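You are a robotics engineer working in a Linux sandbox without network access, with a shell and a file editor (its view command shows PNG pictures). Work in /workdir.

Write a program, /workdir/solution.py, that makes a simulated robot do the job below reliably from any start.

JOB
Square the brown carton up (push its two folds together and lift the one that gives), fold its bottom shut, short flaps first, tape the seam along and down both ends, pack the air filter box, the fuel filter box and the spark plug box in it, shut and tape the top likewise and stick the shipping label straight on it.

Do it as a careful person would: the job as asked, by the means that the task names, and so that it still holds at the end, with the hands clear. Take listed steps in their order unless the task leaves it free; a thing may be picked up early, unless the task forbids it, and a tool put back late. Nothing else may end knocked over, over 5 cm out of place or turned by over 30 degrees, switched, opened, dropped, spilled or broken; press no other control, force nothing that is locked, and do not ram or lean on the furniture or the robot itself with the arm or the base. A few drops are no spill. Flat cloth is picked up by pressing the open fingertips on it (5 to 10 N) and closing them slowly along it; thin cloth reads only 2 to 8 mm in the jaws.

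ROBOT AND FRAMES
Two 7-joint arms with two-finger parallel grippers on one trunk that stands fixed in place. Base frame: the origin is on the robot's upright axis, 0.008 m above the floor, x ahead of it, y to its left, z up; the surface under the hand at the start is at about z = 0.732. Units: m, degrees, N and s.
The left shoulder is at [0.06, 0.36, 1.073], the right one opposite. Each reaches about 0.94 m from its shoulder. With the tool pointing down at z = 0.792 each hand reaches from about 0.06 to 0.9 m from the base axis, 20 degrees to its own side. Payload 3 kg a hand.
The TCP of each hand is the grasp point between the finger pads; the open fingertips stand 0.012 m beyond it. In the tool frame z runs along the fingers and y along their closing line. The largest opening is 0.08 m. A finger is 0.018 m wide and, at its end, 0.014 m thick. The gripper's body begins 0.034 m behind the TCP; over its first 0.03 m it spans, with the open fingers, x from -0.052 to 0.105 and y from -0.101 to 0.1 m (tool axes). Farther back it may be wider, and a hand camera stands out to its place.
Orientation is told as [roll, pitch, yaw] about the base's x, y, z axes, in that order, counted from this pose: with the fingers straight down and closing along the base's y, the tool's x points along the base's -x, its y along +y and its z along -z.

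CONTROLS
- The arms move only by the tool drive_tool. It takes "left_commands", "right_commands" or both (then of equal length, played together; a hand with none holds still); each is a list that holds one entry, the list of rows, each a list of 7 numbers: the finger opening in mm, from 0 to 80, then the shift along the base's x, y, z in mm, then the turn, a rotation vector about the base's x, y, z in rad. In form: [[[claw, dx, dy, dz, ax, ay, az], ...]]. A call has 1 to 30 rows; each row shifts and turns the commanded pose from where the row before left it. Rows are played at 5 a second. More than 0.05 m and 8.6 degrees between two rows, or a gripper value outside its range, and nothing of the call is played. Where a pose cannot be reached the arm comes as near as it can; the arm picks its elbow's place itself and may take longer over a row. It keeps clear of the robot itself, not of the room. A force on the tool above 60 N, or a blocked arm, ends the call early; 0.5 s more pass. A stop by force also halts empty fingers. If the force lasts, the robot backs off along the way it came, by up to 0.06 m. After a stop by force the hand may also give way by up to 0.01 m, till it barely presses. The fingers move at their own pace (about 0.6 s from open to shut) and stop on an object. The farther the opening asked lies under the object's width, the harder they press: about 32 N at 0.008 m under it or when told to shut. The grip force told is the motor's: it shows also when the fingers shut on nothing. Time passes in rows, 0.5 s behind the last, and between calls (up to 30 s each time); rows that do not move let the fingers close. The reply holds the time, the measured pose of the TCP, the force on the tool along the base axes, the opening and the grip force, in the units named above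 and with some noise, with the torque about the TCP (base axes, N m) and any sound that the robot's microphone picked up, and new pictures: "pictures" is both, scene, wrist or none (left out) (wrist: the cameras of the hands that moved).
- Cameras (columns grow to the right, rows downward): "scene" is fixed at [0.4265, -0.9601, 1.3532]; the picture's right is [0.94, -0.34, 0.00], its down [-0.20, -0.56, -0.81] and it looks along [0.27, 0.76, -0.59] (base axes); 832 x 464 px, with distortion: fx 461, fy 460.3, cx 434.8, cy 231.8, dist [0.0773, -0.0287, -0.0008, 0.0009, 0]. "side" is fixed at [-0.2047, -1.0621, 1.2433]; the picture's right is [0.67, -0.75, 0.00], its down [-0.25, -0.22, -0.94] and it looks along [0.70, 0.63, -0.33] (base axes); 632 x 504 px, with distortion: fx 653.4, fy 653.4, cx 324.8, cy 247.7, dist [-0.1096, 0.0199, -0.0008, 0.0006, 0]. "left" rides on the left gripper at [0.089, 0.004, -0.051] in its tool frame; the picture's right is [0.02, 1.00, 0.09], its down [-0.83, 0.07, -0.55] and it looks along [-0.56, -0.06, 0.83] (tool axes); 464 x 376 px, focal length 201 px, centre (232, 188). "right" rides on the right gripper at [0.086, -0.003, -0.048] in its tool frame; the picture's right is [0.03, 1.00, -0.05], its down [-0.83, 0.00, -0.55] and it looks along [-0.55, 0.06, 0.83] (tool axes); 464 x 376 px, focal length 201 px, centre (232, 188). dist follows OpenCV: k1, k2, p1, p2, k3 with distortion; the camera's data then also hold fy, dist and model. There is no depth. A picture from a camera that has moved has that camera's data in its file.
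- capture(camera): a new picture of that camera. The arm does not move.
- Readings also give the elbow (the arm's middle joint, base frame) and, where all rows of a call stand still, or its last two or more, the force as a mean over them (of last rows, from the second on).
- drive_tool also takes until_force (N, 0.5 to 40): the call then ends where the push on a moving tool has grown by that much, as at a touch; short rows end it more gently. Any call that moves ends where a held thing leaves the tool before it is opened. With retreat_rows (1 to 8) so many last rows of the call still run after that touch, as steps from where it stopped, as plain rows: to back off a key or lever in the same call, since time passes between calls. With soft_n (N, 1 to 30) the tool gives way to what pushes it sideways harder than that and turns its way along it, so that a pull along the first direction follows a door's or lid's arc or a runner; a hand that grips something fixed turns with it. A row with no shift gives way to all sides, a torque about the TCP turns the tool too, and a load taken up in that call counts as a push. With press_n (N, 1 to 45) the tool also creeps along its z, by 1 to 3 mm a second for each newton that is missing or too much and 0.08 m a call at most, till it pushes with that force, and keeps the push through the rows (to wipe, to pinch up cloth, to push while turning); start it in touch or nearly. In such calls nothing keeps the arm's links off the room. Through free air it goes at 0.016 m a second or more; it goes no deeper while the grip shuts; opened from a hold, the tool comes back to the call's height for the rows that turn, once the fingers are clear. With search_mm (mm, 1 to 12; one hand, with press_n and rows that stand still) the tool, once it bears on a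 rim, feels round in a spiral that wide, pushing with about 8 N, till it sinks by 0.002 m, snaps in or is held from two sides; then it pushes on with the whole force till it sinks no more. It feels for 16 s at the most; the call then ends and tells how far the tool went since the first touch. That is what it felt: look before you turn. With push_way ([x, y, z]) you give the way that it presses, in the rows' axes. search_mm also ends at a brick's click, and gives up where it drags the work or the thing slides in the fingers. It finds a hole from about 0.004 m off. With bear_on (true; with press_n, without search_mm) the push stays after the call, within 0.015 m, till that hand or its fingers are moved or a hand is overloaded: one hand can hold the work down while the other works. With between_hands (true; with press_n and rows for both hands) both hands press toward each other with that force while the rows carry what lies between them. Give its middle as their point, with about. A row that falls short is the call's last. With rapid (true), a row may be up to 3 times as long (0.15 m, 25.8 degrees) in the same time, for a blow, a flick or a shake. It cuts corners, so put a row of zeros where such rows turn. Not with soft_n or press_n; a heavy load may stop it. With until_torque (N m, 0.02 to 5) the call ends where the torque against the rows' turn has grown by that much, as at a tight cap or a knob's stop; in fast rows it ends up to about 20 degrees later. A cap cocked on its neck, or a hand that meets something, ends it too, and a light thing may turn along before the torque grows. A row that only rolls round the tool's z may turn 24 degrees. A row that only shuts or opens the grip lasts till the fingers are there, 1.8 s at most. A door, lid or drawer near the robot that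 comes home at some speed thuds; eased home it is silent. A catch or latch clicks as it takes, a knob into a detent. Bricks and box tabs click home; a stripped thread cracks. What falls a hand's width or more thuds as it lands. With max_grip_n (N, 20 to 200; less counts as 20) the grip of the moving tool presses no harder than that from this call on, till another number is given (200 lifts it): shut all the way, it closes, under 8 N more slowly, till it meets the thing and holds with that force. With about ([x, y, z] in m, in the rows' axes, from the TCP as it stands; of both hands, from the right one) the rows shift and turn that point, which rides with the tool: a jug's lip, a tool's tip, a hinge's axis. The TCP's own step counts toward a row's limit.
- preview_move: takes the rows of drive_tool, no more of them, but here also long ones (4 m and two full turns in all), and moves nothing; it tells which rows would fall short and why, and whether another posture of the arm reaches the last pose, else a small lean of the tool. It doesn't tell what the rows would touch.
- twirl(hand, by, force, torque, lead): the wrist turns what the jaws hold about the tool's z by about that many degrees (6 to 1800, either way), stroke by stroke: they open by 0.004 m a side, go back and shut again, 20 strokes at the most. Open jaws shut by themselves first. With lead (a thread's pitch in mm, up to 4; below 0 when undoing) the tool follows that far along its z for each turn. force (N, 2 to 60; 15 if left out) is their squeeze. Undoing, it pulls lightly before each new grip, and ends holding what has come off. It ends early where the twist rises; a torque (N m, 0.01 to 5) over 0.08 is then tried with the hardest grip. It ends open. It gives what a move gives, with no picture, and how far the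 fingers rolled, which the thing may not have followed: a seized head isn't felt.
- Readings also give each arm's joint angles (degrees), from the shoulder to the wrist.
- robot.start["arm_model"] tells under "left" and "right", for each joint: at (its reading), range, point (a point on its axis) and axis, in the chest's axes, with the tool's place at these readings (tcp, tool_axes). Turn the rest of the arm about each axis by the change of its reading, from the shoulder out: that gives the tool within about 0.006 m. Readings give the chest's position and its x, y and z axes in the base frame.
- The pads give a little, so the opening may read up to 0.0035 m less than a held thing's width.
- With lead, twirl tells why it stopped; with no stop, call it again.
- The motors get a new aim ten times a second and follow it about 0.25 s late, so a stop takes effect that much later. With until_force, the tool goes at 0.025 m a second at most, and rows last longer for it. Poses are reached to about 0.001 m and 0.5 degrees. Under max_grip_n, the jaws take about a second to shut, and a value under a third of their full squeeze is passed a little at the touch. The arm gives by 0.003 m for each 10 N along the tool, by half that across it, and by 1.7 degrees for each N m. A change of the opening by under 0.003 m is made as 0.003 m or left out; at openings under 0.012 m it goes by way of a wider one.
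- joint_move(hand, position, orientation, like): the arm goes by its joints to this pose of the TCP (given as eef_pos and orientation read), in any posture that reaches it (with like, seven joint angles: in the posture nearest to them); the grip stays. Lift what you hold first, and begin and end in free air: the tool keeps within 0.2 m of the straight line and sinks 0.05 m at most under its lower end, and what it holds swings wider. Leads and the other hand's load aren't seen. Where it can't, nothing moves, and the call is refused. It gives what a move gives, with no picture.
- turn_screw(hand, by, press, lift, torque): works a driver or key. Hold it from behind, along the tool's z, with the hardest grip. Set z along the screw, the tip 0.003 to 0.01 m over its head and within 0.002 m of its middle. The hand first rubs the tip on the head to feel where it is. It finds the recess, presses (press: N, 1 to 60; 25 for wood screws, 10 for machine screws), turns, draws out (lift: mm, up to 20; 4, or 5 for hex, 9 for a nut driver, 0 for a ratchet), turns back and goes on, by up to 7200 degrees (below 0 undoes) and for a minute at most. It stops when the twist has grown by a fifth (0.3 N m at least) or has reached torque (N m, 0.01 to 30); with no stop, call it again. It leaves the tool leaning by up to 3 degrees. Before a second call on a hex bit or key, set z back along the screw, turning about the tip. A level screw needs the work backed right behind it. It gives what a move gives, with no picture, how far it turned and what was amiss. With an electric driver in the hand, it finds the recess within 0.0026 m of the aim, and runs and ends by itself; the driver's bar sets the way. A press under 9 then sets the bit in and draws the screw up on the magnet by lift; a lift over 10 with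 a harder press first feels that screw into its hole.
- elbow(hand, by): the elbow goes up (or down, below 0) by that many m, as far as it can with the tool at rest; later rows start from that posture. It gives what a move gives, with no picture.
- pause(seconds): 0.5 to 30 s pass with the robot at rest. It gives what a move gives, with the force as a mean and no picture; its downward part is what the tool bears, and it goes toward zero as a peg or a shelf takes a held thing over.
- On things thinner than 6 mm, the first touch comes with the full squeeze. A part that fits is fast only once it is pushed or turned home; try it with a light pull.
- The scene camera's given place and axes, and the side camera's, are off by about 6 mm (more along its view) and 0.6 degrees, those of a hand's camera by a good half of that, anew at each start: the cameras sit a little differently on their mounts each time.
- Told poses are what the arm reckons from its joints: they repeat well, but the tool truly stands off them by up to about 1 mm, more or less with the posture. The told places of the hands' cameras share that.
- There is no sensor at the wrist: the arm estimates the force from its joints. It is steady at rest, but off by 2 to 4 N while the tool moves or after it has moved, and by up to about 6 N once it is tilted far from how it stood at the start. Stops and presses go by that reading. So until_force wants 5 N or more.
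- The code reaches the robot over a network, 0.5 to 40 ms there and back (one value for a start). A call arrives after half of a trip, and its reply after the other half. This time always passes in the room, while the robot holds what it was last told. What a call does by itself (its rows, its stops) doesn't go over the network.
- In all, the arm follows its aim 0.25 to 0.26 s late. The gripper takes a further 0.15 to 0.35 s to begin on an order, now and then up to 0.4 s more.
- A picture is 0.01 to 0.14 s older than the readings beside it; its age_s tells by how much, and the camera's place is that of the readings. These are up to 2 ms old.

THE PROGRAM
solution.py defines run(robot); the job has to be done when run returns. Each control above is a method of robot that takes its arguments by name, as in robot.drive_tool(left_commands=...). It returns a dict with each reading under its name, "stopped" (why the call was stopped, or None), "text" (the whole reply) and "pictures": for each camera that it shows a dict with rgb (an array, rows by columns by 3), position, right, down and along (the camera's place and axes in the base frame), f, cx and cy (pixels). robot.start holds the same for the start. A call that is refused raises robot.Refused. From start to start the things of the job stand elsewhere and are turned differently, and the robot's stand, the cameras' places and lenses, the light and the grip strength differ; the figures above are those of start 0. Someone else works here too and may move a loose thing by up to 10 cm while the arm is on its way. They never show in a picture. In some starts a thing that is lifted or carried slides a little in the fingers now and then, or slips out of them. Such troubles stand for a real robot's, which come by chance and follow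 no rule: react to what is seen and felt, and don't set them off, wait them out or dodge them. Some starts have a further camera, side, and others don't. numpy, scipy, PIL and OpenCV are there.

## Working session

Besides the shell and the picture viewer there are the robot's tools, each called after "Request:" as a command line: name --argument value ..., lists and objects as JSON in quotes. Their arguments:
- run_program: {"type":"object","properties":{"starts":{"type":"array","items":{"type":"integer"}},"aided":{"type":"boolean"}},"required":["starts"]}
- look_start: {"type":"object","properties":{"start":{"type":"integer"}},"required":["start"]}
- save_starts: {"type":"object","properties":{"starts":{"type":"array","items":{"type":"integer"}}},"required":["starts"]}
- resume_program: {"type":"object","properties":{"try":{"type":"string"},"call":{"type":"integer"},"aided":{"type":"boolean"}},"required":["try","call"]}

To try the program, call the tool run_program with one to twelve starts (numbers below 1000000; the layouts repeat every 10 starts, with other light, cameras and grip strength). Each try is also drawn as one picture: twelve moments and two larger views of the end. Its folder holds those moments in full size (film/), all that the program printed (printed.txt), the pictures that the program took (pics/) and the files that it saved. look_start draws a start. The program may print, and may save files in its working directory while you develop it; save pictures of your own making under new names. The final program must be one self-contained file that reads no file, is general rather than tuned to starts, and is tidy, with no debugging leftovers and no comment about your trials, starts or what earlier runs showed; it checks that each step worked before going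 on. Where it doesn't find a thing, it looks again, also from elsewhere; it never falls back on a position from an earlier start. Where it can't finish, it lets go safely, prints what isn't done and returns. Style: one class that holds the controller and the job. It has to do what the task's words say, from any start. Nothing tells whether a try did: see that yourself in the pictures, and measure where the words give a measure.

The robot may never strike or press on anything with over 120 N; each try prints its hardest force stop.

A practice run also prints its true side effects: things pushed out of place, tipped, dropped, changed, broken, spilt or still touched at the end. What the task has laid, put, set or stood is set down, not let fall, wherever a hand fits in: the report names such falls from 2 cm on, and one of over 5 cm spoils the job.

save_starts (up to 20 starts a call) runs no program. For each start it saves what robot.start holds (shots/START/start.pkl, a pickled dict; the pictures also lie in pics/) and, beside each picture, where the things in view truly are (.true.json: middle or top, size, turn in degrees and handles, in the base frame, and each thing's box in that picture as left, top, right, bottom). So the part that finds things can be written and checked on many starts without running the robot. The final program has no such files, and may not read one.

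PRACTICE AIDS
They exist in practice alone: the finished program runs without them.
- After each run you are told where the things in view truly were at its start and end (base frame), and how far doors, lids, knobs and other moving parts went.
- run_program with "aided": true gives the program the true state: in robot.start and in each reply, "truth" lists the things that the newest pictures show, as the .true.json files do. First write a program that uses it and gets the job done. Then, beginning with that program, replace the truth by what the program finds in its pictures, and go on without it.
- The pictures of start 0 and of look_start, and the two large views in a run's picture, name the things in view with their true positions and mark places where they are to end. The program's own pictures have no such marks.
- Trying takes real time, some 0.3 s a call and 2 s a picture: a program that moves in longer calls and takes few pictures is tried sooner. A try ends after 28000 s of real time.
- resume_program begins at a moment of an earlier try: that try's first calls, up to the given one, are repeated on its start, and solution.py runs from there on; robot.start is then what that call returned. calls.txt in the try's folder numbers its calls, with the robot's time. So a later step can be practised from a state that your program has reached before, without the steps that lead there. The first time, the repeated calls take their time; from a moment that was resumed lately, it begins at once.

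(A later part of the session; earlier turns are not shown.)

```bash
cd /workdir && wc -l src/*.py && ls runs | tail -30
```

```text
   246 src/a_base.py
   208 src/b_paths.py
   315 src/c_vision.py
   188 src/d_control.py
   268 src/e_seeing.py
   155 src/f_planning.py
   198 src/g_handling.py
   483 src/h_job.py
  2061 total
108_start38
109_start100
109_start101
109_start102
109_start103
109_start104
109_start105
109_start106
109_start107
109_start108
109_start109
110_start107
111_start101
111_start102
111_start105
111_start106
111_start107
111_start109
112_start107
113_start107
114_start107
114_start110
114_start111
114_start112
114_start113
114_start114
114_start115
114_start116
114_start118
114_start119
```

```bash
cd /workdir && cat src/a_base.py src/b_paths.py src/c_vision.py
```

```text
"""Erects a flat carton, tapes its bottom, packs three boxes, tapes its top and labels it."""
import contextlib
import itertools

import cv2
import numpy as np
from scipy import ndimage, optimize
from scipy.spatial.transform import Rotation

X, Y, Z = np.eye(3)
LEVEL = np.array([1.0, 1.0, 0.0])
HANDS = ('left', 'right')
SIDE = {'left': 1, 'right': -1}
OTHER = {'left': 'right', 'right': 'left'}
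IMPOSSIBLE = 6  # the cost from which a planned grip isn't tried

# The robot. Spheres are (x, y, z, radius) in the frame of the tool or of the forearm.
TOOL_DOWN = np.diag([-1.0, 1.0, -1.0])
SHOULDER = {hand: np.array([0.06, 0.36 * SIDE[hand], 1.073]) for hand in HANDS}
UPPER_ARM, FOREARM, WRIST = np.array([[0.0825, 0, 0.316], [-0.0825, 0, 0.384], [-0.088, 0, 0.207]])
JOINT_LOW, JOINT_HIGH = np.radians([[-164, -99, -164, 26, -164, -33, -209], [164, 99, 164, 174, 164, 179, 119]])
TIP, TIP_HALF, TIP_THICK = 0.0117, 0.0087, 0.0125
STIFFNESS = 2500
HAND_SPHERES = np.array(
    [(0.002, y, z, 0.027) for y in (-0.078, -0.04, 0, 0.04, 0.078) for z in (-0.062, -0.095)]
    + [(-0.034, 0, -0.065, 0.024), (0.094, 0, -0.066, 0.02), (0.055, 0, -0.088, 0.012), (0, -0.055, -0.135, 0.03),
       (0, 0, -0.14, 0.046), (0, 0, -0.19, 0.048), (0, 0, -0.24, 0.05)])
FOREARM_SPHERES = np.array([(0, 0, 0, 0.056), (0, 0.085, 0, 0.05), (0, 0.085, -0.08, 0.04),
                            (0, 0.05, -0.17, 0.05), (0, 0, -0.25, 0.06), (0.08, 0, -0.38, 0.08)])

# The carton: inside length and width, flap depth, card thickness, and creases from the middle.
LENGTH, WIDTH, FLAP, CARD = 0.22, 0.15, 0.075, 0.0034
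LONG_CREASE, SHORT_CREASE = 0.0505, 0.047
END_WALL, SIDE_WALL = (LENGTH + CARD) / 2, (WIDTH + CARD) / 2
LID = LONG_CREASE + CARD / 2
ON_FLAPS, ON_SIDE, ON_END = LONG_CREASE + FLAP, WIDTH / 2 + CARD, LENGTH / 2 + CARD
TAPE_END, FLAT_ANGLE, QUARTER_TURN = 0.044, 2, 70

# The tape gun as it lies: from the table under the handle's middle, x toward the head and z up.
GUN_HEIGHT, ROLLER_RADIUS = 0.029, 0.012
GUN_ROLL, GUN_ROLLER = np.array([[0.1305, 0.0285, GUN_HEIGHT], [0.2342, -0.0328, GUN_HEIGHT]])
# The ways it can lie, by its handle's height, slope and roll: flat, on its edge, upside down and on its roll.
GUN_STANCES = (GUN_HEIGHT, 0, 0), (0.042, 0, 90), (0.026, 2, 180), (0.032, 22, -90)
UPSIDE_DOWN = 2

GOODS = {'spark plug box': np.array([0.085, 0.028, 0.028]),
         'air filter box': np.array([0.11, 0.055, 0.04]),
         'fuel filter box': np.array([0.07, 0.042, 0.04])}
THINGS = ('carton', 'gun', 'feeder', 'board', *GOODS)
STANCES = {'gun': (0, 1, 2, 3), 'spark plug box': (0, 2), 'air filter box': (0, 1, 2), 'fuel filter box': (0, 2)}
LABEL, FEEDER, LABEL_OVERHANG = np.array([0.114, 0.076, 0.0]), np.array([0.118, 0.12, 0.075]), 0.026


# ---------------------------------------------------------------- geometry
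# A pose is (position, axes), a waypoint (position, axes, opening in mm), a box (middle, axes, half sizes).

def unit(v):
    return np.asarray(v, float) / np.linalg.norm(v, axis=-1, keepdims=True)


def cos(degrees):
    return np.cos(np.radians(degrees))


def sin(degrees):
    return np.sin(np.radians(degrees))


def turn(axis, degrees):
    return Rotation.from_rotvec(unit(axis) * np.radians(degrees)).as_matrix()


def rotvec(axes):
    return Rotation.from_matrix(axes).as_rotvec()


def heading(v):
    return np.degrees(np.arctan2(v[1], v[0]))


def wrap(degrees, about=0.0, period=360.0):
    return (degrees - about + period / 2) % period - period / 2 + about


def aim(z, x):
    """Axes with the given z, and with x as near to the given one as can be."""
    z = unit(z)
    x = unit(x - z * (x @ z))
    return np.column_stack([x, np.cross(z, x), z])


def within(frame, thing):
    """A pose, waypoint or box that is told in a frame, told outside of it."""
    return (frame[0] + frame[1] @ thing[0], frame[1] @ thing[1], *thing[2:])


def inverse(pose):
    return -pose[1].T @ pose[0], pose[1].T


def placed(frame, paths):
    return {hand: [within(frame, point) for point in path] for hand, path in paths.items()}


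def blend(a, b, share):
    swing = Rotation.from_rotvec(rotvec(b[1] @ a[1].T) * share).as_matrix()
    return (a[0] + (b[0] - a[0]) * share, swing @ a[1], *b[2:])


def apart(a, b):
    """How far two poses differ, a turn counted by the way that it gives at a hand's length."""
    return np.hypot(np.linalg.norm(a[0] - b[0]), 0.1 * np.linalg.norm(rotvec(a[1] @ b[1].T)))


def shifted(point, by):
    return (point[0] + by, *point[1:])


def opened(point, opening):
    return point[0], point[1], opening


def filled(box, radius=0.012):
    """Spheres that stand for a box."""
    middle, axes, half = box
    inner = np.maximum(np.asarray(half) - radius, 0)
    grid = np.array(list(itertools.product(*[np.linspace(-h, h, int(np.ceil(h / 0.02)) + 1) for h in inner])))
    return np.column_stack([middle + grid @ axes.T, np.full(len(grid), radius * 1.2)])


def placed_spheres(frame, spheres):
    return np.column_stack([frame[0] + spheres[:, :3] @ frame[1].T, spheres[:, 3]])


def distances(spheres, boxes):
    """The distance from each sphere to the nearest box."""
    least = np.ones(np.shape(spheres)[:-1])
    for middle, axes, half in boxes:
        over = np.abs((spheres[..., :3] - middle) @ axes) - half
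        distance = np.linalg.norm(np.maximum(over, 0), axis=-1) + np.minimum(over.max(-1), 0)
        least = np.minimum(least, distance - spheres[..., 3])
    return least


def clearance(spheres, boxes):
    return distances(spheres, boxes).min(initial=1)


def separation(spheres, others):
    """The least distance from each set of spheres to some other spheres."""
    spheres = spheres[..., None, :]
    return (np.linalg.norm(spheres[..., :3] - others[:, :3], axis=-1) - spheres[..., 3] - others[:, 3]).min((-1, -2))


# ---------------------------------------------------------------- kinematics

def joint_turn(angle, about):
    i, j = (about + 1) % 3, (about + 2) % 3
    axes = np.zeros(np.shape(angle) + (3, 3))
    axes[..., about, about] = 1
    axes[..., i, i] = axes[..., j, j] = np.cos(angle)
    axes[..., j, i] = np.sin(angle)
    axes[..., i, j] = -axes[..., j, i]
    return axes


def arm_frames(hand, joints):
    """The poses of the forearm, at the wrist, and of the tool."""
    q = np.moveaxis(joints * np.array([-SIDE[hand], 1] * 4)[:7], -1, 0)
    upper = joint_turn(q[0], 2) @ joint_turn(q[1], 1) @ joint_turn(q[2], 2)
    lower = upper @ joint_turn(q[3], 1)
    wrist = SHOULDER[hand] + upper @ UPPER_ARM + lower @ FOREARM
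    forearm = lower @ joint_turn(q[4], 2)
    bent = forearm @ joint_turn(q[5], 1)
    return (wrist, forearm), (wrist + bent @ WRIST, bent @ joint_turn(q[6], 2))


def arm_spheres(hand, joints, opening=80, load=()):
    """Spheres that stand for the forearm, the hand and its load, for each row of joints."""
    fingers = [(0, side * (opening / 2000 + y), z, r) for side in (-1, 1)
               for y, z, r in ((0.006, 0.002, 0.0095), (0.015, -0.022, 0.013))]
    parts = []
    for (place, axes), spheres in zip(arm_frames(hand, joints), (FOREARM_SPHERES, np.array([*HAND_SPHERES, *load, *fingers]))):
        middles = place[:, None] + spheres[:, :3] @ axes.transpose(0, 2, 1)
        parts.append(np.dstack([middles, np.broadcast_to(spheres[:, 3], middles.shape[:2])]))
    return np.concatenate(parts, axis=1)


def postures(hand, path, count=110):
    """For each pose, postures that are sampled along the last joint, and their strain (infinite if void)."""
    sense = -SIDE[hand]
    place = np.array([point[0] for point in path]) - SHOULDER[hand]
    q7 = np.tile(np.linspace(JOINT_LOW[6], JOINT_HIGH[6], count), 2)
    bent = np.array([point[1] for point in path])[:, None] @ joint_turn(-sense * q7, 2)
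    reach = np.einsum('pnij,pi->pnj', bent, place) - WRIST
    a, b = np.linalg.norm(UPPER_ARM), np.linalg.norm(FOREARM)
    cos4 = ((reach ** 2).sum(-1) - a * a - b * b) / (2 * a * b)
    q4 = np.arccos(UPPER_ARM @ FOREARM / a / b) + np.arccos(np.clip(cos4, -1, 1))
    arm = joint_turn(-q4, 1) @ UPPER_ARM + FOREARM
    sin5 = -reach[..., 1] / arm[..., 0]
    q5 = np.arcsin(np.clip(sin5, -1, 1))
    q5[:, count:] = np.pi - q5[:, count:]
    q6 = np.arctan2(arm[..., 0] * np.cos(q5), arm[..., 2]) - np.arctan2(reach[..., 0], reach[..., 2])
    upper = bent @ joint_turn(-q6, 1) @ joint_turn(-q5, 2) @ joint_turn(-q4, 1)
    flip = np.where(upper[..., 0, 2] - upper[..., 2, 0] >= 0, 1, -1)
    joints = np.stack([sense * np.arctan2(flip * upper[..., 1, 2], flip * upper[..., 0, 2]),
                       flip * np.arccos(np.clip(upper[..., 2, 2], -1, 1)),
                       sense * np.arctan2(flip * upper[..., 2, 1], -flip * upper[..., 2, 0]),
                       q4, sense * q5, q6, np.broadcast_to(q7, q6.shape)], -1)
    joints = wrap(joints, (JOINT_LOW + JOINT_HIGH) / 2, 2 * np.pi)
    margin = np.degrees(np.minimum(joints - JOINT_LOW, JOINT_HIGH - joints))
    strain = (np.maximum(1 - margin / 25, 0) ** 2).sum(-1) + 0.3 * upper[..., 2, 1] ** 2 + 0.02 * joints[..., 2] ** 2
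    strain += 4 * np.maximum(0.2 - upper[..., 2, 2], 0)
    return joints, np.where((np.abs(cos4) < 1) & (np.abs(sin5) < 1) & (margin.min(-1) > 2), strain, np.inf)


def easiest(hand, path, count=110):
    """The easiest posture for each pose by itself, and its strain."""
    joints, strain = postures(hand, path, count)
    best = (np.arange(len(path)), strain.argmin(1))
    return joints[best], strain[best]


def within_reach(hand, pose):
    """The pose drawn toward the shoulder as far as reach asks."""
    choices = [shifted(pose, unit((SHOULDER[hand] - pose[0]) * LEVEL) * d) for d in np.arange(0, 0.14, 0.01)]
    joints, strain = easiest(hand, choices)
    return choices[np.argmax(np.isfinite(strain) & (joints[:, 3] > JOINT_LOW[3] + 0.2))]


def raised(hand, pose, level):
    return within_reach(hand, shifted(pose, (level - pose[0][2]) * Z)) if level > pose[0][2] else pose


def first_posture(hand, path, now, other_arm, inertia=0.01):
    """The posture at the first pose that keeps off the other arm and from which the rest of the path follows easily."""
    joints, strain = postures(hand, path, 220)
    layers = [(q[np.isfinite(s)], s[np.isfinite(s)]) for q, s in zip(joints, strain)]
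    if not len(layers[0][0]):
        raise RuntimeError(f'a place is out of reach of the {hand} hand')
    later, cost = None, 0
    for q, s in reversed([layer for layer in layers if len(layer[0])]):
        cost = s if later is None else s + (cost + 0.3 * ((q[:, None] - later) ** 2).sum(-1)).min(1)
        later = q
    near = np.maximum(0.12 - separation(arm_spheres(hand, later)[:, :len(FOREARM_SPHERES)], other_arm), 0)
    return later[np.argmin(cost + (near / 0.1) ** 2 + inertia * ((later - now) ** 2).sum(-1))]


# ---------------------------------------------------------------- hand poses
# They are told in the carton's frame: on the table under its middle, x along its length and z up.
# While it lies crosswise x points to the robot's right; once it stands lengthwise, away from the robot.

def at_fold(side, lean, x, z):
    """The fingertips' inner edge at a fold of the flat carton."""
    axes = aim(-cos(lean) * Z - side * sin(lean) * X, side * X)
    return x * X + z * Z - axes @ [-TIP_HALF, 0, TIP], axes, 50


def at_lifted_fold(angle, inward, down, lean=0):
    return at_fold(1, lean, LENGTH / 2 + WIDTH * cos(angle) - inward, CARD + WIDTH * sin(angle) - down)


def raising_paths(start):
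    """Both folds are pushed together and the right one is lifted from an angle till the walls stand upright."""
    edge = -LENGTH / 2
    left = [at_fold(-1, 9, edge - 0.006, 0.0045), at_fold(-1, 9, edge + 0.003, 0.0035)]
    if start < 6:
        fold = LENGTH / 2 + WIDTH
        left.append(at_fold(-1, 9, edge + 0.008, 0.0035))
        right = [at_fold(1, 15, fold + 0.006, 0.007), at_fold(1, 15, fold - 0.003, 0.007), at_fold(1, 15, fold - 0.008, 0.013)]
    else:
        right = [at_lifted_fold(start, inward, 0.003, np.clip(25 - start / 2, 0, 15)) for inward in (-0.01, 0.003)]
    for angle in (6, 9, 12, 16, *range(20, 91, 5)):
        if angle > start:
            left.append(at_fold(-1, 9 if angle <= 20 else 15, edge + np.interp(angle, (20, 25, 66, 90), (6, 3, 3, -23)) / 1000, 0.0035))
            right.append(at_lifted_fold(angle, np.interp(angle, (20, 25, 50, 55), (7, 4, 4, 2)) / 1000,
                                        np.interp(angle, (20, 55), (0.002, 0.007)), np.clip(25 - angle / 2, 0, 15)))
    return {'left': left, 'right': right}


def clamping_paths(axis, half, stages, slope=9):
    """The hands face each other along an axis that points to the right one. Stages: (middle, roll, gap)."""
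    paths = {}
    for hand in HANDS:
        out = -SIDE[hand] * axis
        paths[hand] = []
        for middle, roll, gap in stages:
            axes = turn(axis, roll) @ aim(-cos(slope) * out - sin(slope) * Z, Z)
            paths[hand].append((middle + out * (half + gap) - axes @ [TIP_HALF, 0, TIP], axes, 60))
    return paths


def pinching_paths(middle, angles, rise, opening):
    """Each hand has the free edge of a long flap between its fingers. The flaps stand upright or are bent outward."""
    paths = {}
    for hand, angle, lean in zip(('right', 'left'), angles, (-5, 20)):
        out = SIDE[hand] * Y
        span = cos(angle) * Z - sin(angle) * out
        x, lean, camera = (-SIDE[hand] * 0.07, lean, -SIDE[hand]) if max(angles) > -30 else (-0.03, 20, -1)
        edge = x * X + SIDE_WALL * out + (middle + LONG_CREASE) * Z + (FLAP - 0.012 + rise) * span
        paths[hand] = [(edge, aim(sin(lean) * X - cos(lean) * span, camera * X), opening)]
    return paths


def long_flap_paths(middle, stages):
    """The inner fingertips at (outward, up, lean) from the creases of the long flaps."""
    paths = {hand: [] for hand in HANDS}
    for hand, (outward, up, lean) in itertools.product(HANDS, stages):
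        out = SIDE[hand] * Y
        axes = aim(-cos(lean) * Z - sin(lean) * out, -X)
        tip = out * (SIDE_WALL + outward) + (middle + LONG_CREASE + up) * Z
        paths[hand].append((tip - TIP * axes[:, 2] + 0.04 * (cos(lean) * out - sin(lean) * Z), axes, 80))
    return paths


def pulling_out(angle, radius=0.05):
    return radius * sin(angle) - CARD / 2 * cos(angle), radius * cos(angle) + CARD / 2 * sin(angle), 20


def pushing_in(angle):
    lean = np.interp(angle, (20, 70), (45, 28))
    behind = TIP_THICK if angle < 90 - lean else 0
    radius = np.interp(angle, (-20, 10), (0.052, 0.04)) + behind
    return (CARD / 2 * cos(angle) - radius * sin(angle) + behind * cos(lean),
            CARD / 2 * sin(angle) + radius * cos(angle) - behind * sin(lean), lean)


def short_flap_paths(middle, stages):
    """Both fingertips of each hand on a short flap. Stages: (its angle, distance from its crease, gap)."""
    paths = {hand: [] for hand in HANDS}
    for (hand, leans), (angle, radius, gap) in itertools.product((('left', (25, 35, 20)), ('right', (-8, 5, 10))), stages):
< truncated lines 332-489 >
...ttom."""
    frame = middle * Z, turn(Y, 90 * (middle == ON_END))
    return [within(frame, panel) for panel in carton_tube(angle, flaps, [90 * (middle == LID)] * 4)]


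def block(size, x=0.0, y=0.0, base=0.0):
    return np.array([x, y, base + size[2] / 2]), np.eye(3), np.array(size) / 2


def drum(middle, radius, half, count=8):
    size = np.array([radius, radius * np.tan(np.pi / 2 / count), half])
    return [(middle, turn(Z, 180 * i / count), size) for i in range(count)]


GUN_HANDLE = block((0.126, 0.0215, 0.028), 0.005, base=GUN_HEIGHT - 0.014)
GUN_RED_PARTS = [GUN_HANDLE, *drum(GUN_ROLL + 0.0232 * Z, 0.0377, 0.0002)]
GUN_TAPE = [*drum(GUN_ROLL, 0.054, 0.024), *drum(GUN_ROLLER, ROLLER_RADIUS, 0.024, 4),
            (np.array([0.2017, 0.009, GUN_HEIGHT]), turn(Z, -63), np.array([0.05, 0.0003, 0.024]))]
GUN_PLATE = [block((0.102, 0.06, 0.003), 0.108, 0.011), (np.array([0.187, -0.004, 0.002]), turn(Z, -27), np.array([0.05, 0.015, 0.002]))]
GUN_BODY = [GUN_HANDLE, block((0.09, 0.05, 0.058), 0.205, -0.02),
            *[(GUN_ROLL, turn(Z, a), np.array([0.056, 0.023, GUN_HEIGHT])) for a in range(0, 180, 45)]]
LABEL_SHEET, HANGING_LABEL = block(LABEL + 0.0002 * Z), block((0.08, LABEL[1], 0.1), -0.017, base=-0.1)
WAITING_LABEL = shifted(LABEL_SHEET, (FEEDER[2] - 0.0005) * Z)
FEEDER_BODY = block(FEEDER, LABEL_OVERHANG)
LABEL_PLACE = 0.025 * Y + 2 * LID * Z, np.eye(3)
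PEELING_ROOM = block((0.17, 0.07, 0.1), -LABEL[0] / 2 - 0.085)
BOARD_FACE = within((0 * X, turn(Y, 30)), block((0.004, 0.42, 0.32)))
FLAT_CARTON = block((LENGTH + WIDTH, 2 * ON_FLAPS, 0.012), WIDTH / 2)


# ---------------------------------------------------------------- the room that work takes
# Each is told by its outermost poses, the spheres round what is moved, and the box that the table has to bear.

def squaring_work():
    folds = {'left': [at_fold(-1, 15, x, 0.0035) for x in (-0.145, -0.1)],
             'right': [at_fold(1, 15, 0.28, 0.007)] + [at_lifted_fold(angle, 0, 0) for angle in (50, 90, 135)]}
    clamp = clamping_paths(X, ON_END, [(ON_SIDE * Z, 20, 0.03), (ON_SIDE * Z, 20, -0.01), (0.17 * Z, 0, 0)])
    return joined(folds, clamp), filled(block((0.49, 2 * ON_FLAPS, 0.03), 0.02)), block((LENGTH + WIDTH, 0.17, 0), WIDTH / 2)


def closing_work():
    paths = [clamping_paths(-Y, ON_SIDE, [(ON_FLAPS * Z, 45, 0.03), (0.185 * Z, 0, 0), (ON_END * Z, -45, 0.03),
                                          (ON_END * Z - 0.035 * X, 60, 0.03), (0.087 * Z, -30, 0.03)])]
    crosswise = 0 * X, turn(Z, -QUARTER_TURN)
    paths.append(placed(crosswise, clamping_paths(X, ON_END, [(0.17 * Z, -50, 0), (ON_FLAPS * Z, -70, 0.03)])))
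    pinch = pinching_paths(ON_FLAPS, (0, 0), 0, 0)
    paths += [pinch, placed(crosswise, pinch)]
    stowing = shifted(packing_poses('spark plug box', 'left', 0.01)[-1], 0.012 * X)
    paths.append({'left': [within(stowing, box_grip(GOODS['spark plug box'], 1))]})
    room = [within((0 * X, turn(Z, -yaw)), block((2 * ON_END, 2 * ON_SIDE, 0.02), base=0.03)) for yaw in np.linspace(0, QUARTER_TURN, 4)]
    for middle in (ON_FLAPS, LID):
        guns = [gun_at(middle, *stage) for stage in ((0.153, 0.08, 96), (0.145, -0.05, 96), (0.02, 0.009, 96), (-0.05, 0.006, 40),
                                                     (-0.131, 0, 40), (-0.122, -0.045, 40), (-0.15, -0.045, 58))]
        room += [within(guns[1], box) for box in GUN_BODY[1:3]]
        paths += [long_flap_paths(middle, [(-0.012, 0.09, 20), pulling_out(85), (0.09, 0.018, 45), pushing_in(100)]),
                  short_flap_paths(middle, [(0, 0.085, 0.008), (0, 0.05, 0.008), (90, 0.03, 0), (160, 0.03, 0)]),
                  {'right': [within(gun, gun_grip()) for gun in guns], 'left': [on_lid(middle, -0.08, 0, 0), on_lid(middle, 0.04, 0.05, 0, 26)]}]
    return joined(*paths), np.vstack([filled(box) for box in room]), block((LENGTH, WIDTH, 0))


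def flipping_work():
    return {'right': flipping_path()}, filled(block((0.34, 0.17, 0.06), 0.1)), block((0.42, 0.17, 0), 0.06)


def labelling_work():
    paths = placed(LABEL_PLACE, {hand: [*laying_path(SIDE[hand]), pressing(0.04 * X, 0, 0, 0)] for hand in HANDS})
    clamp = clamping_paths(-Y, ON_SIDE, [(0.08 * Z, 0, gap) for gap in (0.03, -0.008)])
    return joined(paths, clamp), filled(block((LENGTH, WIDTH, 0.05))), block((LENGTH, WIDTH, 0))


# ---------------------------------------------------------------- pictures
# A view is a picture with its camera's pose, its tones (warmth, greenness, lightness) and the mask of
# what the robot doesn't hide. Maps lie on the table's plane.

CELL = 0.004
GRID = np.stack(np.meshgrid(np.arange(0.3, 1.3, CELL), np.arange(-1.2, 0.7, CELL), [0.0], indexing='ij'), -1)[:, :, 0]
CORNERS = np.array(list(itertools.product((-1.0, 1.0), repeat=3)))
EDGES = [(a, b) for a, b in itertools.combinations(CORNERS, 2) if (a != b).sum() == 1]


def camera_pose(picture):
    return np.array(picture['position']), aim(picture['along'], np.array(picture['right']))


def project(view, points):
    local = (points - view['camera'][0]) @ view['camera'][1]
    pixels = local[..., :2] / np.maximum(local[..., 2:], 0.005) * view['f'] + [view['cx'] - 0.5, view['cy'] - 0.5]
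    return np.clip(pixels, -9000, 9000)


def sample(image, pixels, outside=0):
    flat = pixels.astype(np.float32).reshape(len(pixels), -1, 2)
    values = cv2.remap(image, flat, None, cv2.INTER_LINEAR, borderValue=outside)
    return values.reshape(pixels.shape[:-1] + image.shape[2:])


def corners(box):
    return box[0] + CORNERS * box[2] @ box[1].T


def rays_meet(eye, rays, boxes, reach=np.inf):
    met = np.zeros(rays.shape[:-1], bool)
    for middle, axes, half in boxes:
        origin, way = (eye - middle) @ axes, rays @ axes + 1e-12
        a, b = (-half - origin) / way, (half - origin) / way
        met |= np.maximum(np.minimum(a, b).max(-1), 0) < np.minimum(np.maximum(a, b).min(-1), reach)
    return met


def covered(view, pixels, boxes):
    """Which pixels the boxes cover."""
    rays = np.column_stack([(pixels - [view['cx'] - 0.5, view['cy'] - 0.5]) / view['f'], np.ones(len(pixels))])
    return rays_meet(view['camera'][0], rays @ view['camera'][1].T, boxes)


def in_sight(view, points):
    """Which points have none of the view's screens between them and the camera."""
    return ~rays_meet(view['camera'][0], points - view['camera'][0], view.get('screens', ()), 0.98)


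def tones(rgb):
    red, green, blue = np.log(cv2.GaussianBlur(rgb.astype(np.float32), (0, 0), 0.8) + 6).transpose(2, 0, 1)
    return np.dstack([red - blue, green - (red + blue) / 2, (red + green + blue) / 3])


def above(value, limit, width):
    return np.clip(0.5 + (value - limit) / width, 0, 1)


def likeness(view, colour):
    """How much each pixel looks like a colour, from 0 to 1."""
    warm, green, light = view['tones'].transpose(2, 0, 1)
    tests = {
        'table': lambda: above(-0.1, warm, 0.14) * above(light, -0.6, 0.2),
        'any': lambda: above(warm, -0.1, 0.14),
        'card': lambda: above(warm, 0.38, 0.2) * above(green, -0.22, 0.1),
        'tape': lambda: above(warm, 0.83, 0.2),
        'red': lambda: above(warm, 0.45, 0.3) * above(-0.22, green, 0.15),
        'white': lambda: above(light, 0.1, 0.3) * above(0.4, np.abs(warm - 0.1), 0.15),
        'pale': lambda: above(warm, -0.08, 0.14) * above(0.45, warm, 0.15) * above(light, -0.4, 0.3),
        'dark': lambda: above(-0.3, light, 0.3) * above(0.45, np.abs(warm + 0.1), 0.15),
        'spark plug box': lambda: above(warm, 0.5, 0.3) * above(green - 0.12 * warm, 0.105, 0.12) * above(light, -1.15, 0.4),
        'air filter box': lambda: above(0.3, warm, 0.2) * above(green, 0.26, 0.15),
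        'fuel filter box': lambda: above(-0.6, warm + 0.7 * green, 0.25),
    }
    return tests[colour]().astype(np.float32)


def unhidden(view, other_arm):
    """The mask of the pixels that neither the camera's own hand nor the other arm hides."""
    mask = np.ones(view['rgb'].shape[:2], np.uint8)
    half = view['gap'] / 2
    parts = [corners(block((0.056, 0.21, 0.02), base=-0.055))]
    for side in (-1, 1):
        tip = corners(block((0.019, 0.015, 0.022), y=side * (half + 0.007), base=-0.01))
        parts.append(np.vstack([tip, corners(block((0.024, 0.022, 0.016), y=side * (half + 0.017), base=-0.04))]))
    for part in parts:
        pixels = project(view, view['tool'][0] + part @ view['tool'][1].T)
        cv2.fillConvexPoly(mask, cv2.convexHull(pixels.astype(np.int32)), 0)
    for sphere in other_arm:
        offset = sphere[:3] - view['camera'][0]
        depth = offset @ view['camera'][1][:, 2]
        if depth > 0.45 * np.linalg.norm(offset):
            radius = 1.15 * view['f'] * sphere[3] * np.linalg.norm(offset) / depth ** 2
            cv2.circle(mask, project(view, sphere[:3]).astype(int).tolist(), int(radius), 0, -1)
    return cv2.erode(mask, np.ones((15, 15), np.uint8)).astype(np.float32)


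def footprints(views, colour, levels):
    """A map from -1 to 1 of where the colour shows at all the given levels; 0 where nothing is seen."""
    total, count = 0, 0
    for view in views:
        like = cv2.morphologyEx(likeness(view, colour), cv2.MORPH_CLOSE, np.ones((5, 5), np.uint8))
        pixels = [project(view, GRID + level * Z) for level in levels]
        seen = np.min([sample(view['free'], p) for p in pixels], axis=0)
        seen[seen > 0] *= in_sight(view, GRID[seen > 0] + levels[0] * Z)
        total = total + seen * (2 * np.min([sample(like, p) for p in pixels], axis=0) - 1)
        count = count + seen
    return (total / np.maximum(count, 1)).astype(np.float32)


def stencil(boxes, yaw, grow=0.0):
    """The boxes' footprint, turned and grown, as a map round their frame's origin."""
    reach = int(max(np.linalg.norm(corners(box)[:, :2], axis=1).max() for box in boxes) / CELL) + 9
    cells = np.stack(np.meshgrid(*[np.arange(-reach, reach + 1) * CELL] * 2, [0], indexing='ij'), -1)[:, :, 0]
    cells = cells @ turn(Z, yaw)
    inside = [(np.abs((cells - middle * LEVEL) @ axes) <= half + grow)[..., :2].all(-1) for middle, axes, half in boxes]
    return np.any(inside, axis=0).astype(np.float32)


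def mean_under(chart, weights):
    return cv2.filter2D(chart, -1, weights / weights.sum(), borderType=cv2.BORDER_CONSTANT)


def stands_out(chart, boxes, yaw):
    """For each place on a map, how well the boxes' footprint fits there, up to 1."""
    inside = stencil(boxes, yaw)
    return (mean_under(chart, inside) - mean_under(chart, stencil(boxes, yaw, 0.016) - inside)) / 2


def best_place(score, yaws):
    """The x, y and yaw where a map that depends on the yaw is highest, and its value there."""
    charts = np.array([score(yaw) for yaw in yaws])
    k, i, j = np.unravel_index(charts.argmax(), charts.shape)
    return [*GRID[i, j, :2], yaws[k]], charts[k, i, j]


def outline_points(boxes, owner, local):
    middles, axes, halves = (np.array(part)[owner] for part in zip(*boxes))
    return middles + np.einsum('nij,nj->ni', axes, local * halves)


def outline_matches(view, boxes, colour, reach):
    """Points on the boxes' outline with the picture's nearest fitting edge, and how many points are in view."""
    owner, local, ahead = [], [], []
    for (i, box), (a, b) in itertools.product(enumerate(boxes), EDGES):
        count = int(np.linalg.norm((b - a) * box[2]) / 0.006)
        for share in (np.arange(count) + 0.5) / max(count, 1):
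            owner.append(i)
            local.append(a + (b - a) * share)
            ahead.append(a + (b - a) * (share + 0.001))
    owner, local = np.array(owner * 2), np.array(local * 2)
    pixels = project(view, outline_points(boxes, owner, local))
    normal = unit(project(view, outline_points(boxes, owner, np.array(ahead * 2))) - pixels + 1e-9)[:, ::-1] * [1, -1]
    normal[len(normal) // 2:] *= -1
    keep = np.minimum(sample(view['free'], pixels - 3 * normal), sample(view['free'], pixels + 3 * normal)) > 0.99
    keep &= in_sight(view, outline_points(boxes, owner, local))
    for offset, wanted in ((0.05, False), (3, False), (-2, True)):
        keep[keep] = covered(view, (pixels + offset * normal)[keep], boxes) == wanted
    owner, local, pixels, normal = owner[keep], local[keep], pixels[keep], normal[keep]
    if not keep.any():
        return owner, local, pixels, normal, 0
    steps = np.arange(-reach - 3, reach + 3.1, 0.5)
    lines = pixels[:, None] + steps[:, None] * normal[:, None]
    aside = normal[:, None, ::-1] * [1, -1]
    profile = np.mean([sample(view['smooth'], lines + k * aside) for k in (-1, 0, 1)], axis=0)
    slope = np.linalg.norm(ndimage.gaussian_filter1d(profile, 1.2, axis=1, order=1), axis=-1)
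    like = sample(likeness(view, colour), lines)
    drop = np.roll(like, 5, axis=1) - np.roll(like, -5, axis=1)
    peak = (slope >= np.roll(slope, 1, axis=1)) & (slope > np.roll(slope, -1, axis=1)) & (np.abs(steps) <= reach)
    merit = peak * (drop > 0.3) * (sample(view['free'], lines) > 0.99) * drop * slope / (1 + (steps / reach) ** 2)
    rows = np.flatnonzero(merit.max(1) > 0)
    best = merit[rows].argmax(1)
    before, at, after = (slope[rows, best + k] for k in (-1, 0, 1))
    found = steps[best] + 0.25 * (before - after) / (before - 2 * at + after - 1e-9)
    return owner[rows], local[rows], pixels[rows] + found[:, None] * normal[rows], normal[rows], len(pixels)


def corrected(told, error):
    return within(told, (error[:3], Rotation.from_rotvec(error[3:]).as_matrix()))


def fit_outline(views, shape, colour, guess, spread, reaches=(12, 7, 4, 3), camera=None):
    """Fits shape(values), a list of boxes, to the views; camera(view, values) may move their cameras too.

    Returns the values and the share of the outline that was found.
    """
    guess, spread = np.array(guess, float), np.array(spread, float)

    def seen(scaled):
        values = guess + scaled * spread
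        return shape(values), [dict(view, camera=camera(view, values)) if camera else view for view in views]

    def misses(scaled):
        boxes, moved = seen(scaled)
        return np.concatenate([((project(view, outline_points(boxes, owner, local)) - pixels) * normal).sum(1)
                               for view, (owner, local, pixels, normal, _) in zip(moved, matches)])

    scaled = np.zeros(len(guess))
    for reach in reaches:
        boxes, moved = seen(scaled)
        matches = [outline_matches(view, boxes, colour, reach) for view in moved]
        miss = misses(scaled)
        slopes = np.array([(misses(scaled + 0.001 * e) - miss) / 0.001 for e in np.eye(len(guess))]).T
        change = 0 * scaled
        for softness in np.geomspace(reach, reach / 4, 6):
            weighted = slopes.T / (1 + ((miss + slopes @ change) / softness) ** 2) ** 2 / 4
            change = -np.linalg.solve(weighted @ slopes + np.eye(len(guess)), weighted @ miss + scaled)
        scaled = scaled + change
    share = (np.abs(misses(scaled)) < 2).sum() / max(sum(match[-1] for match in matches), 15)
    return guess + scaled * spread, share
```

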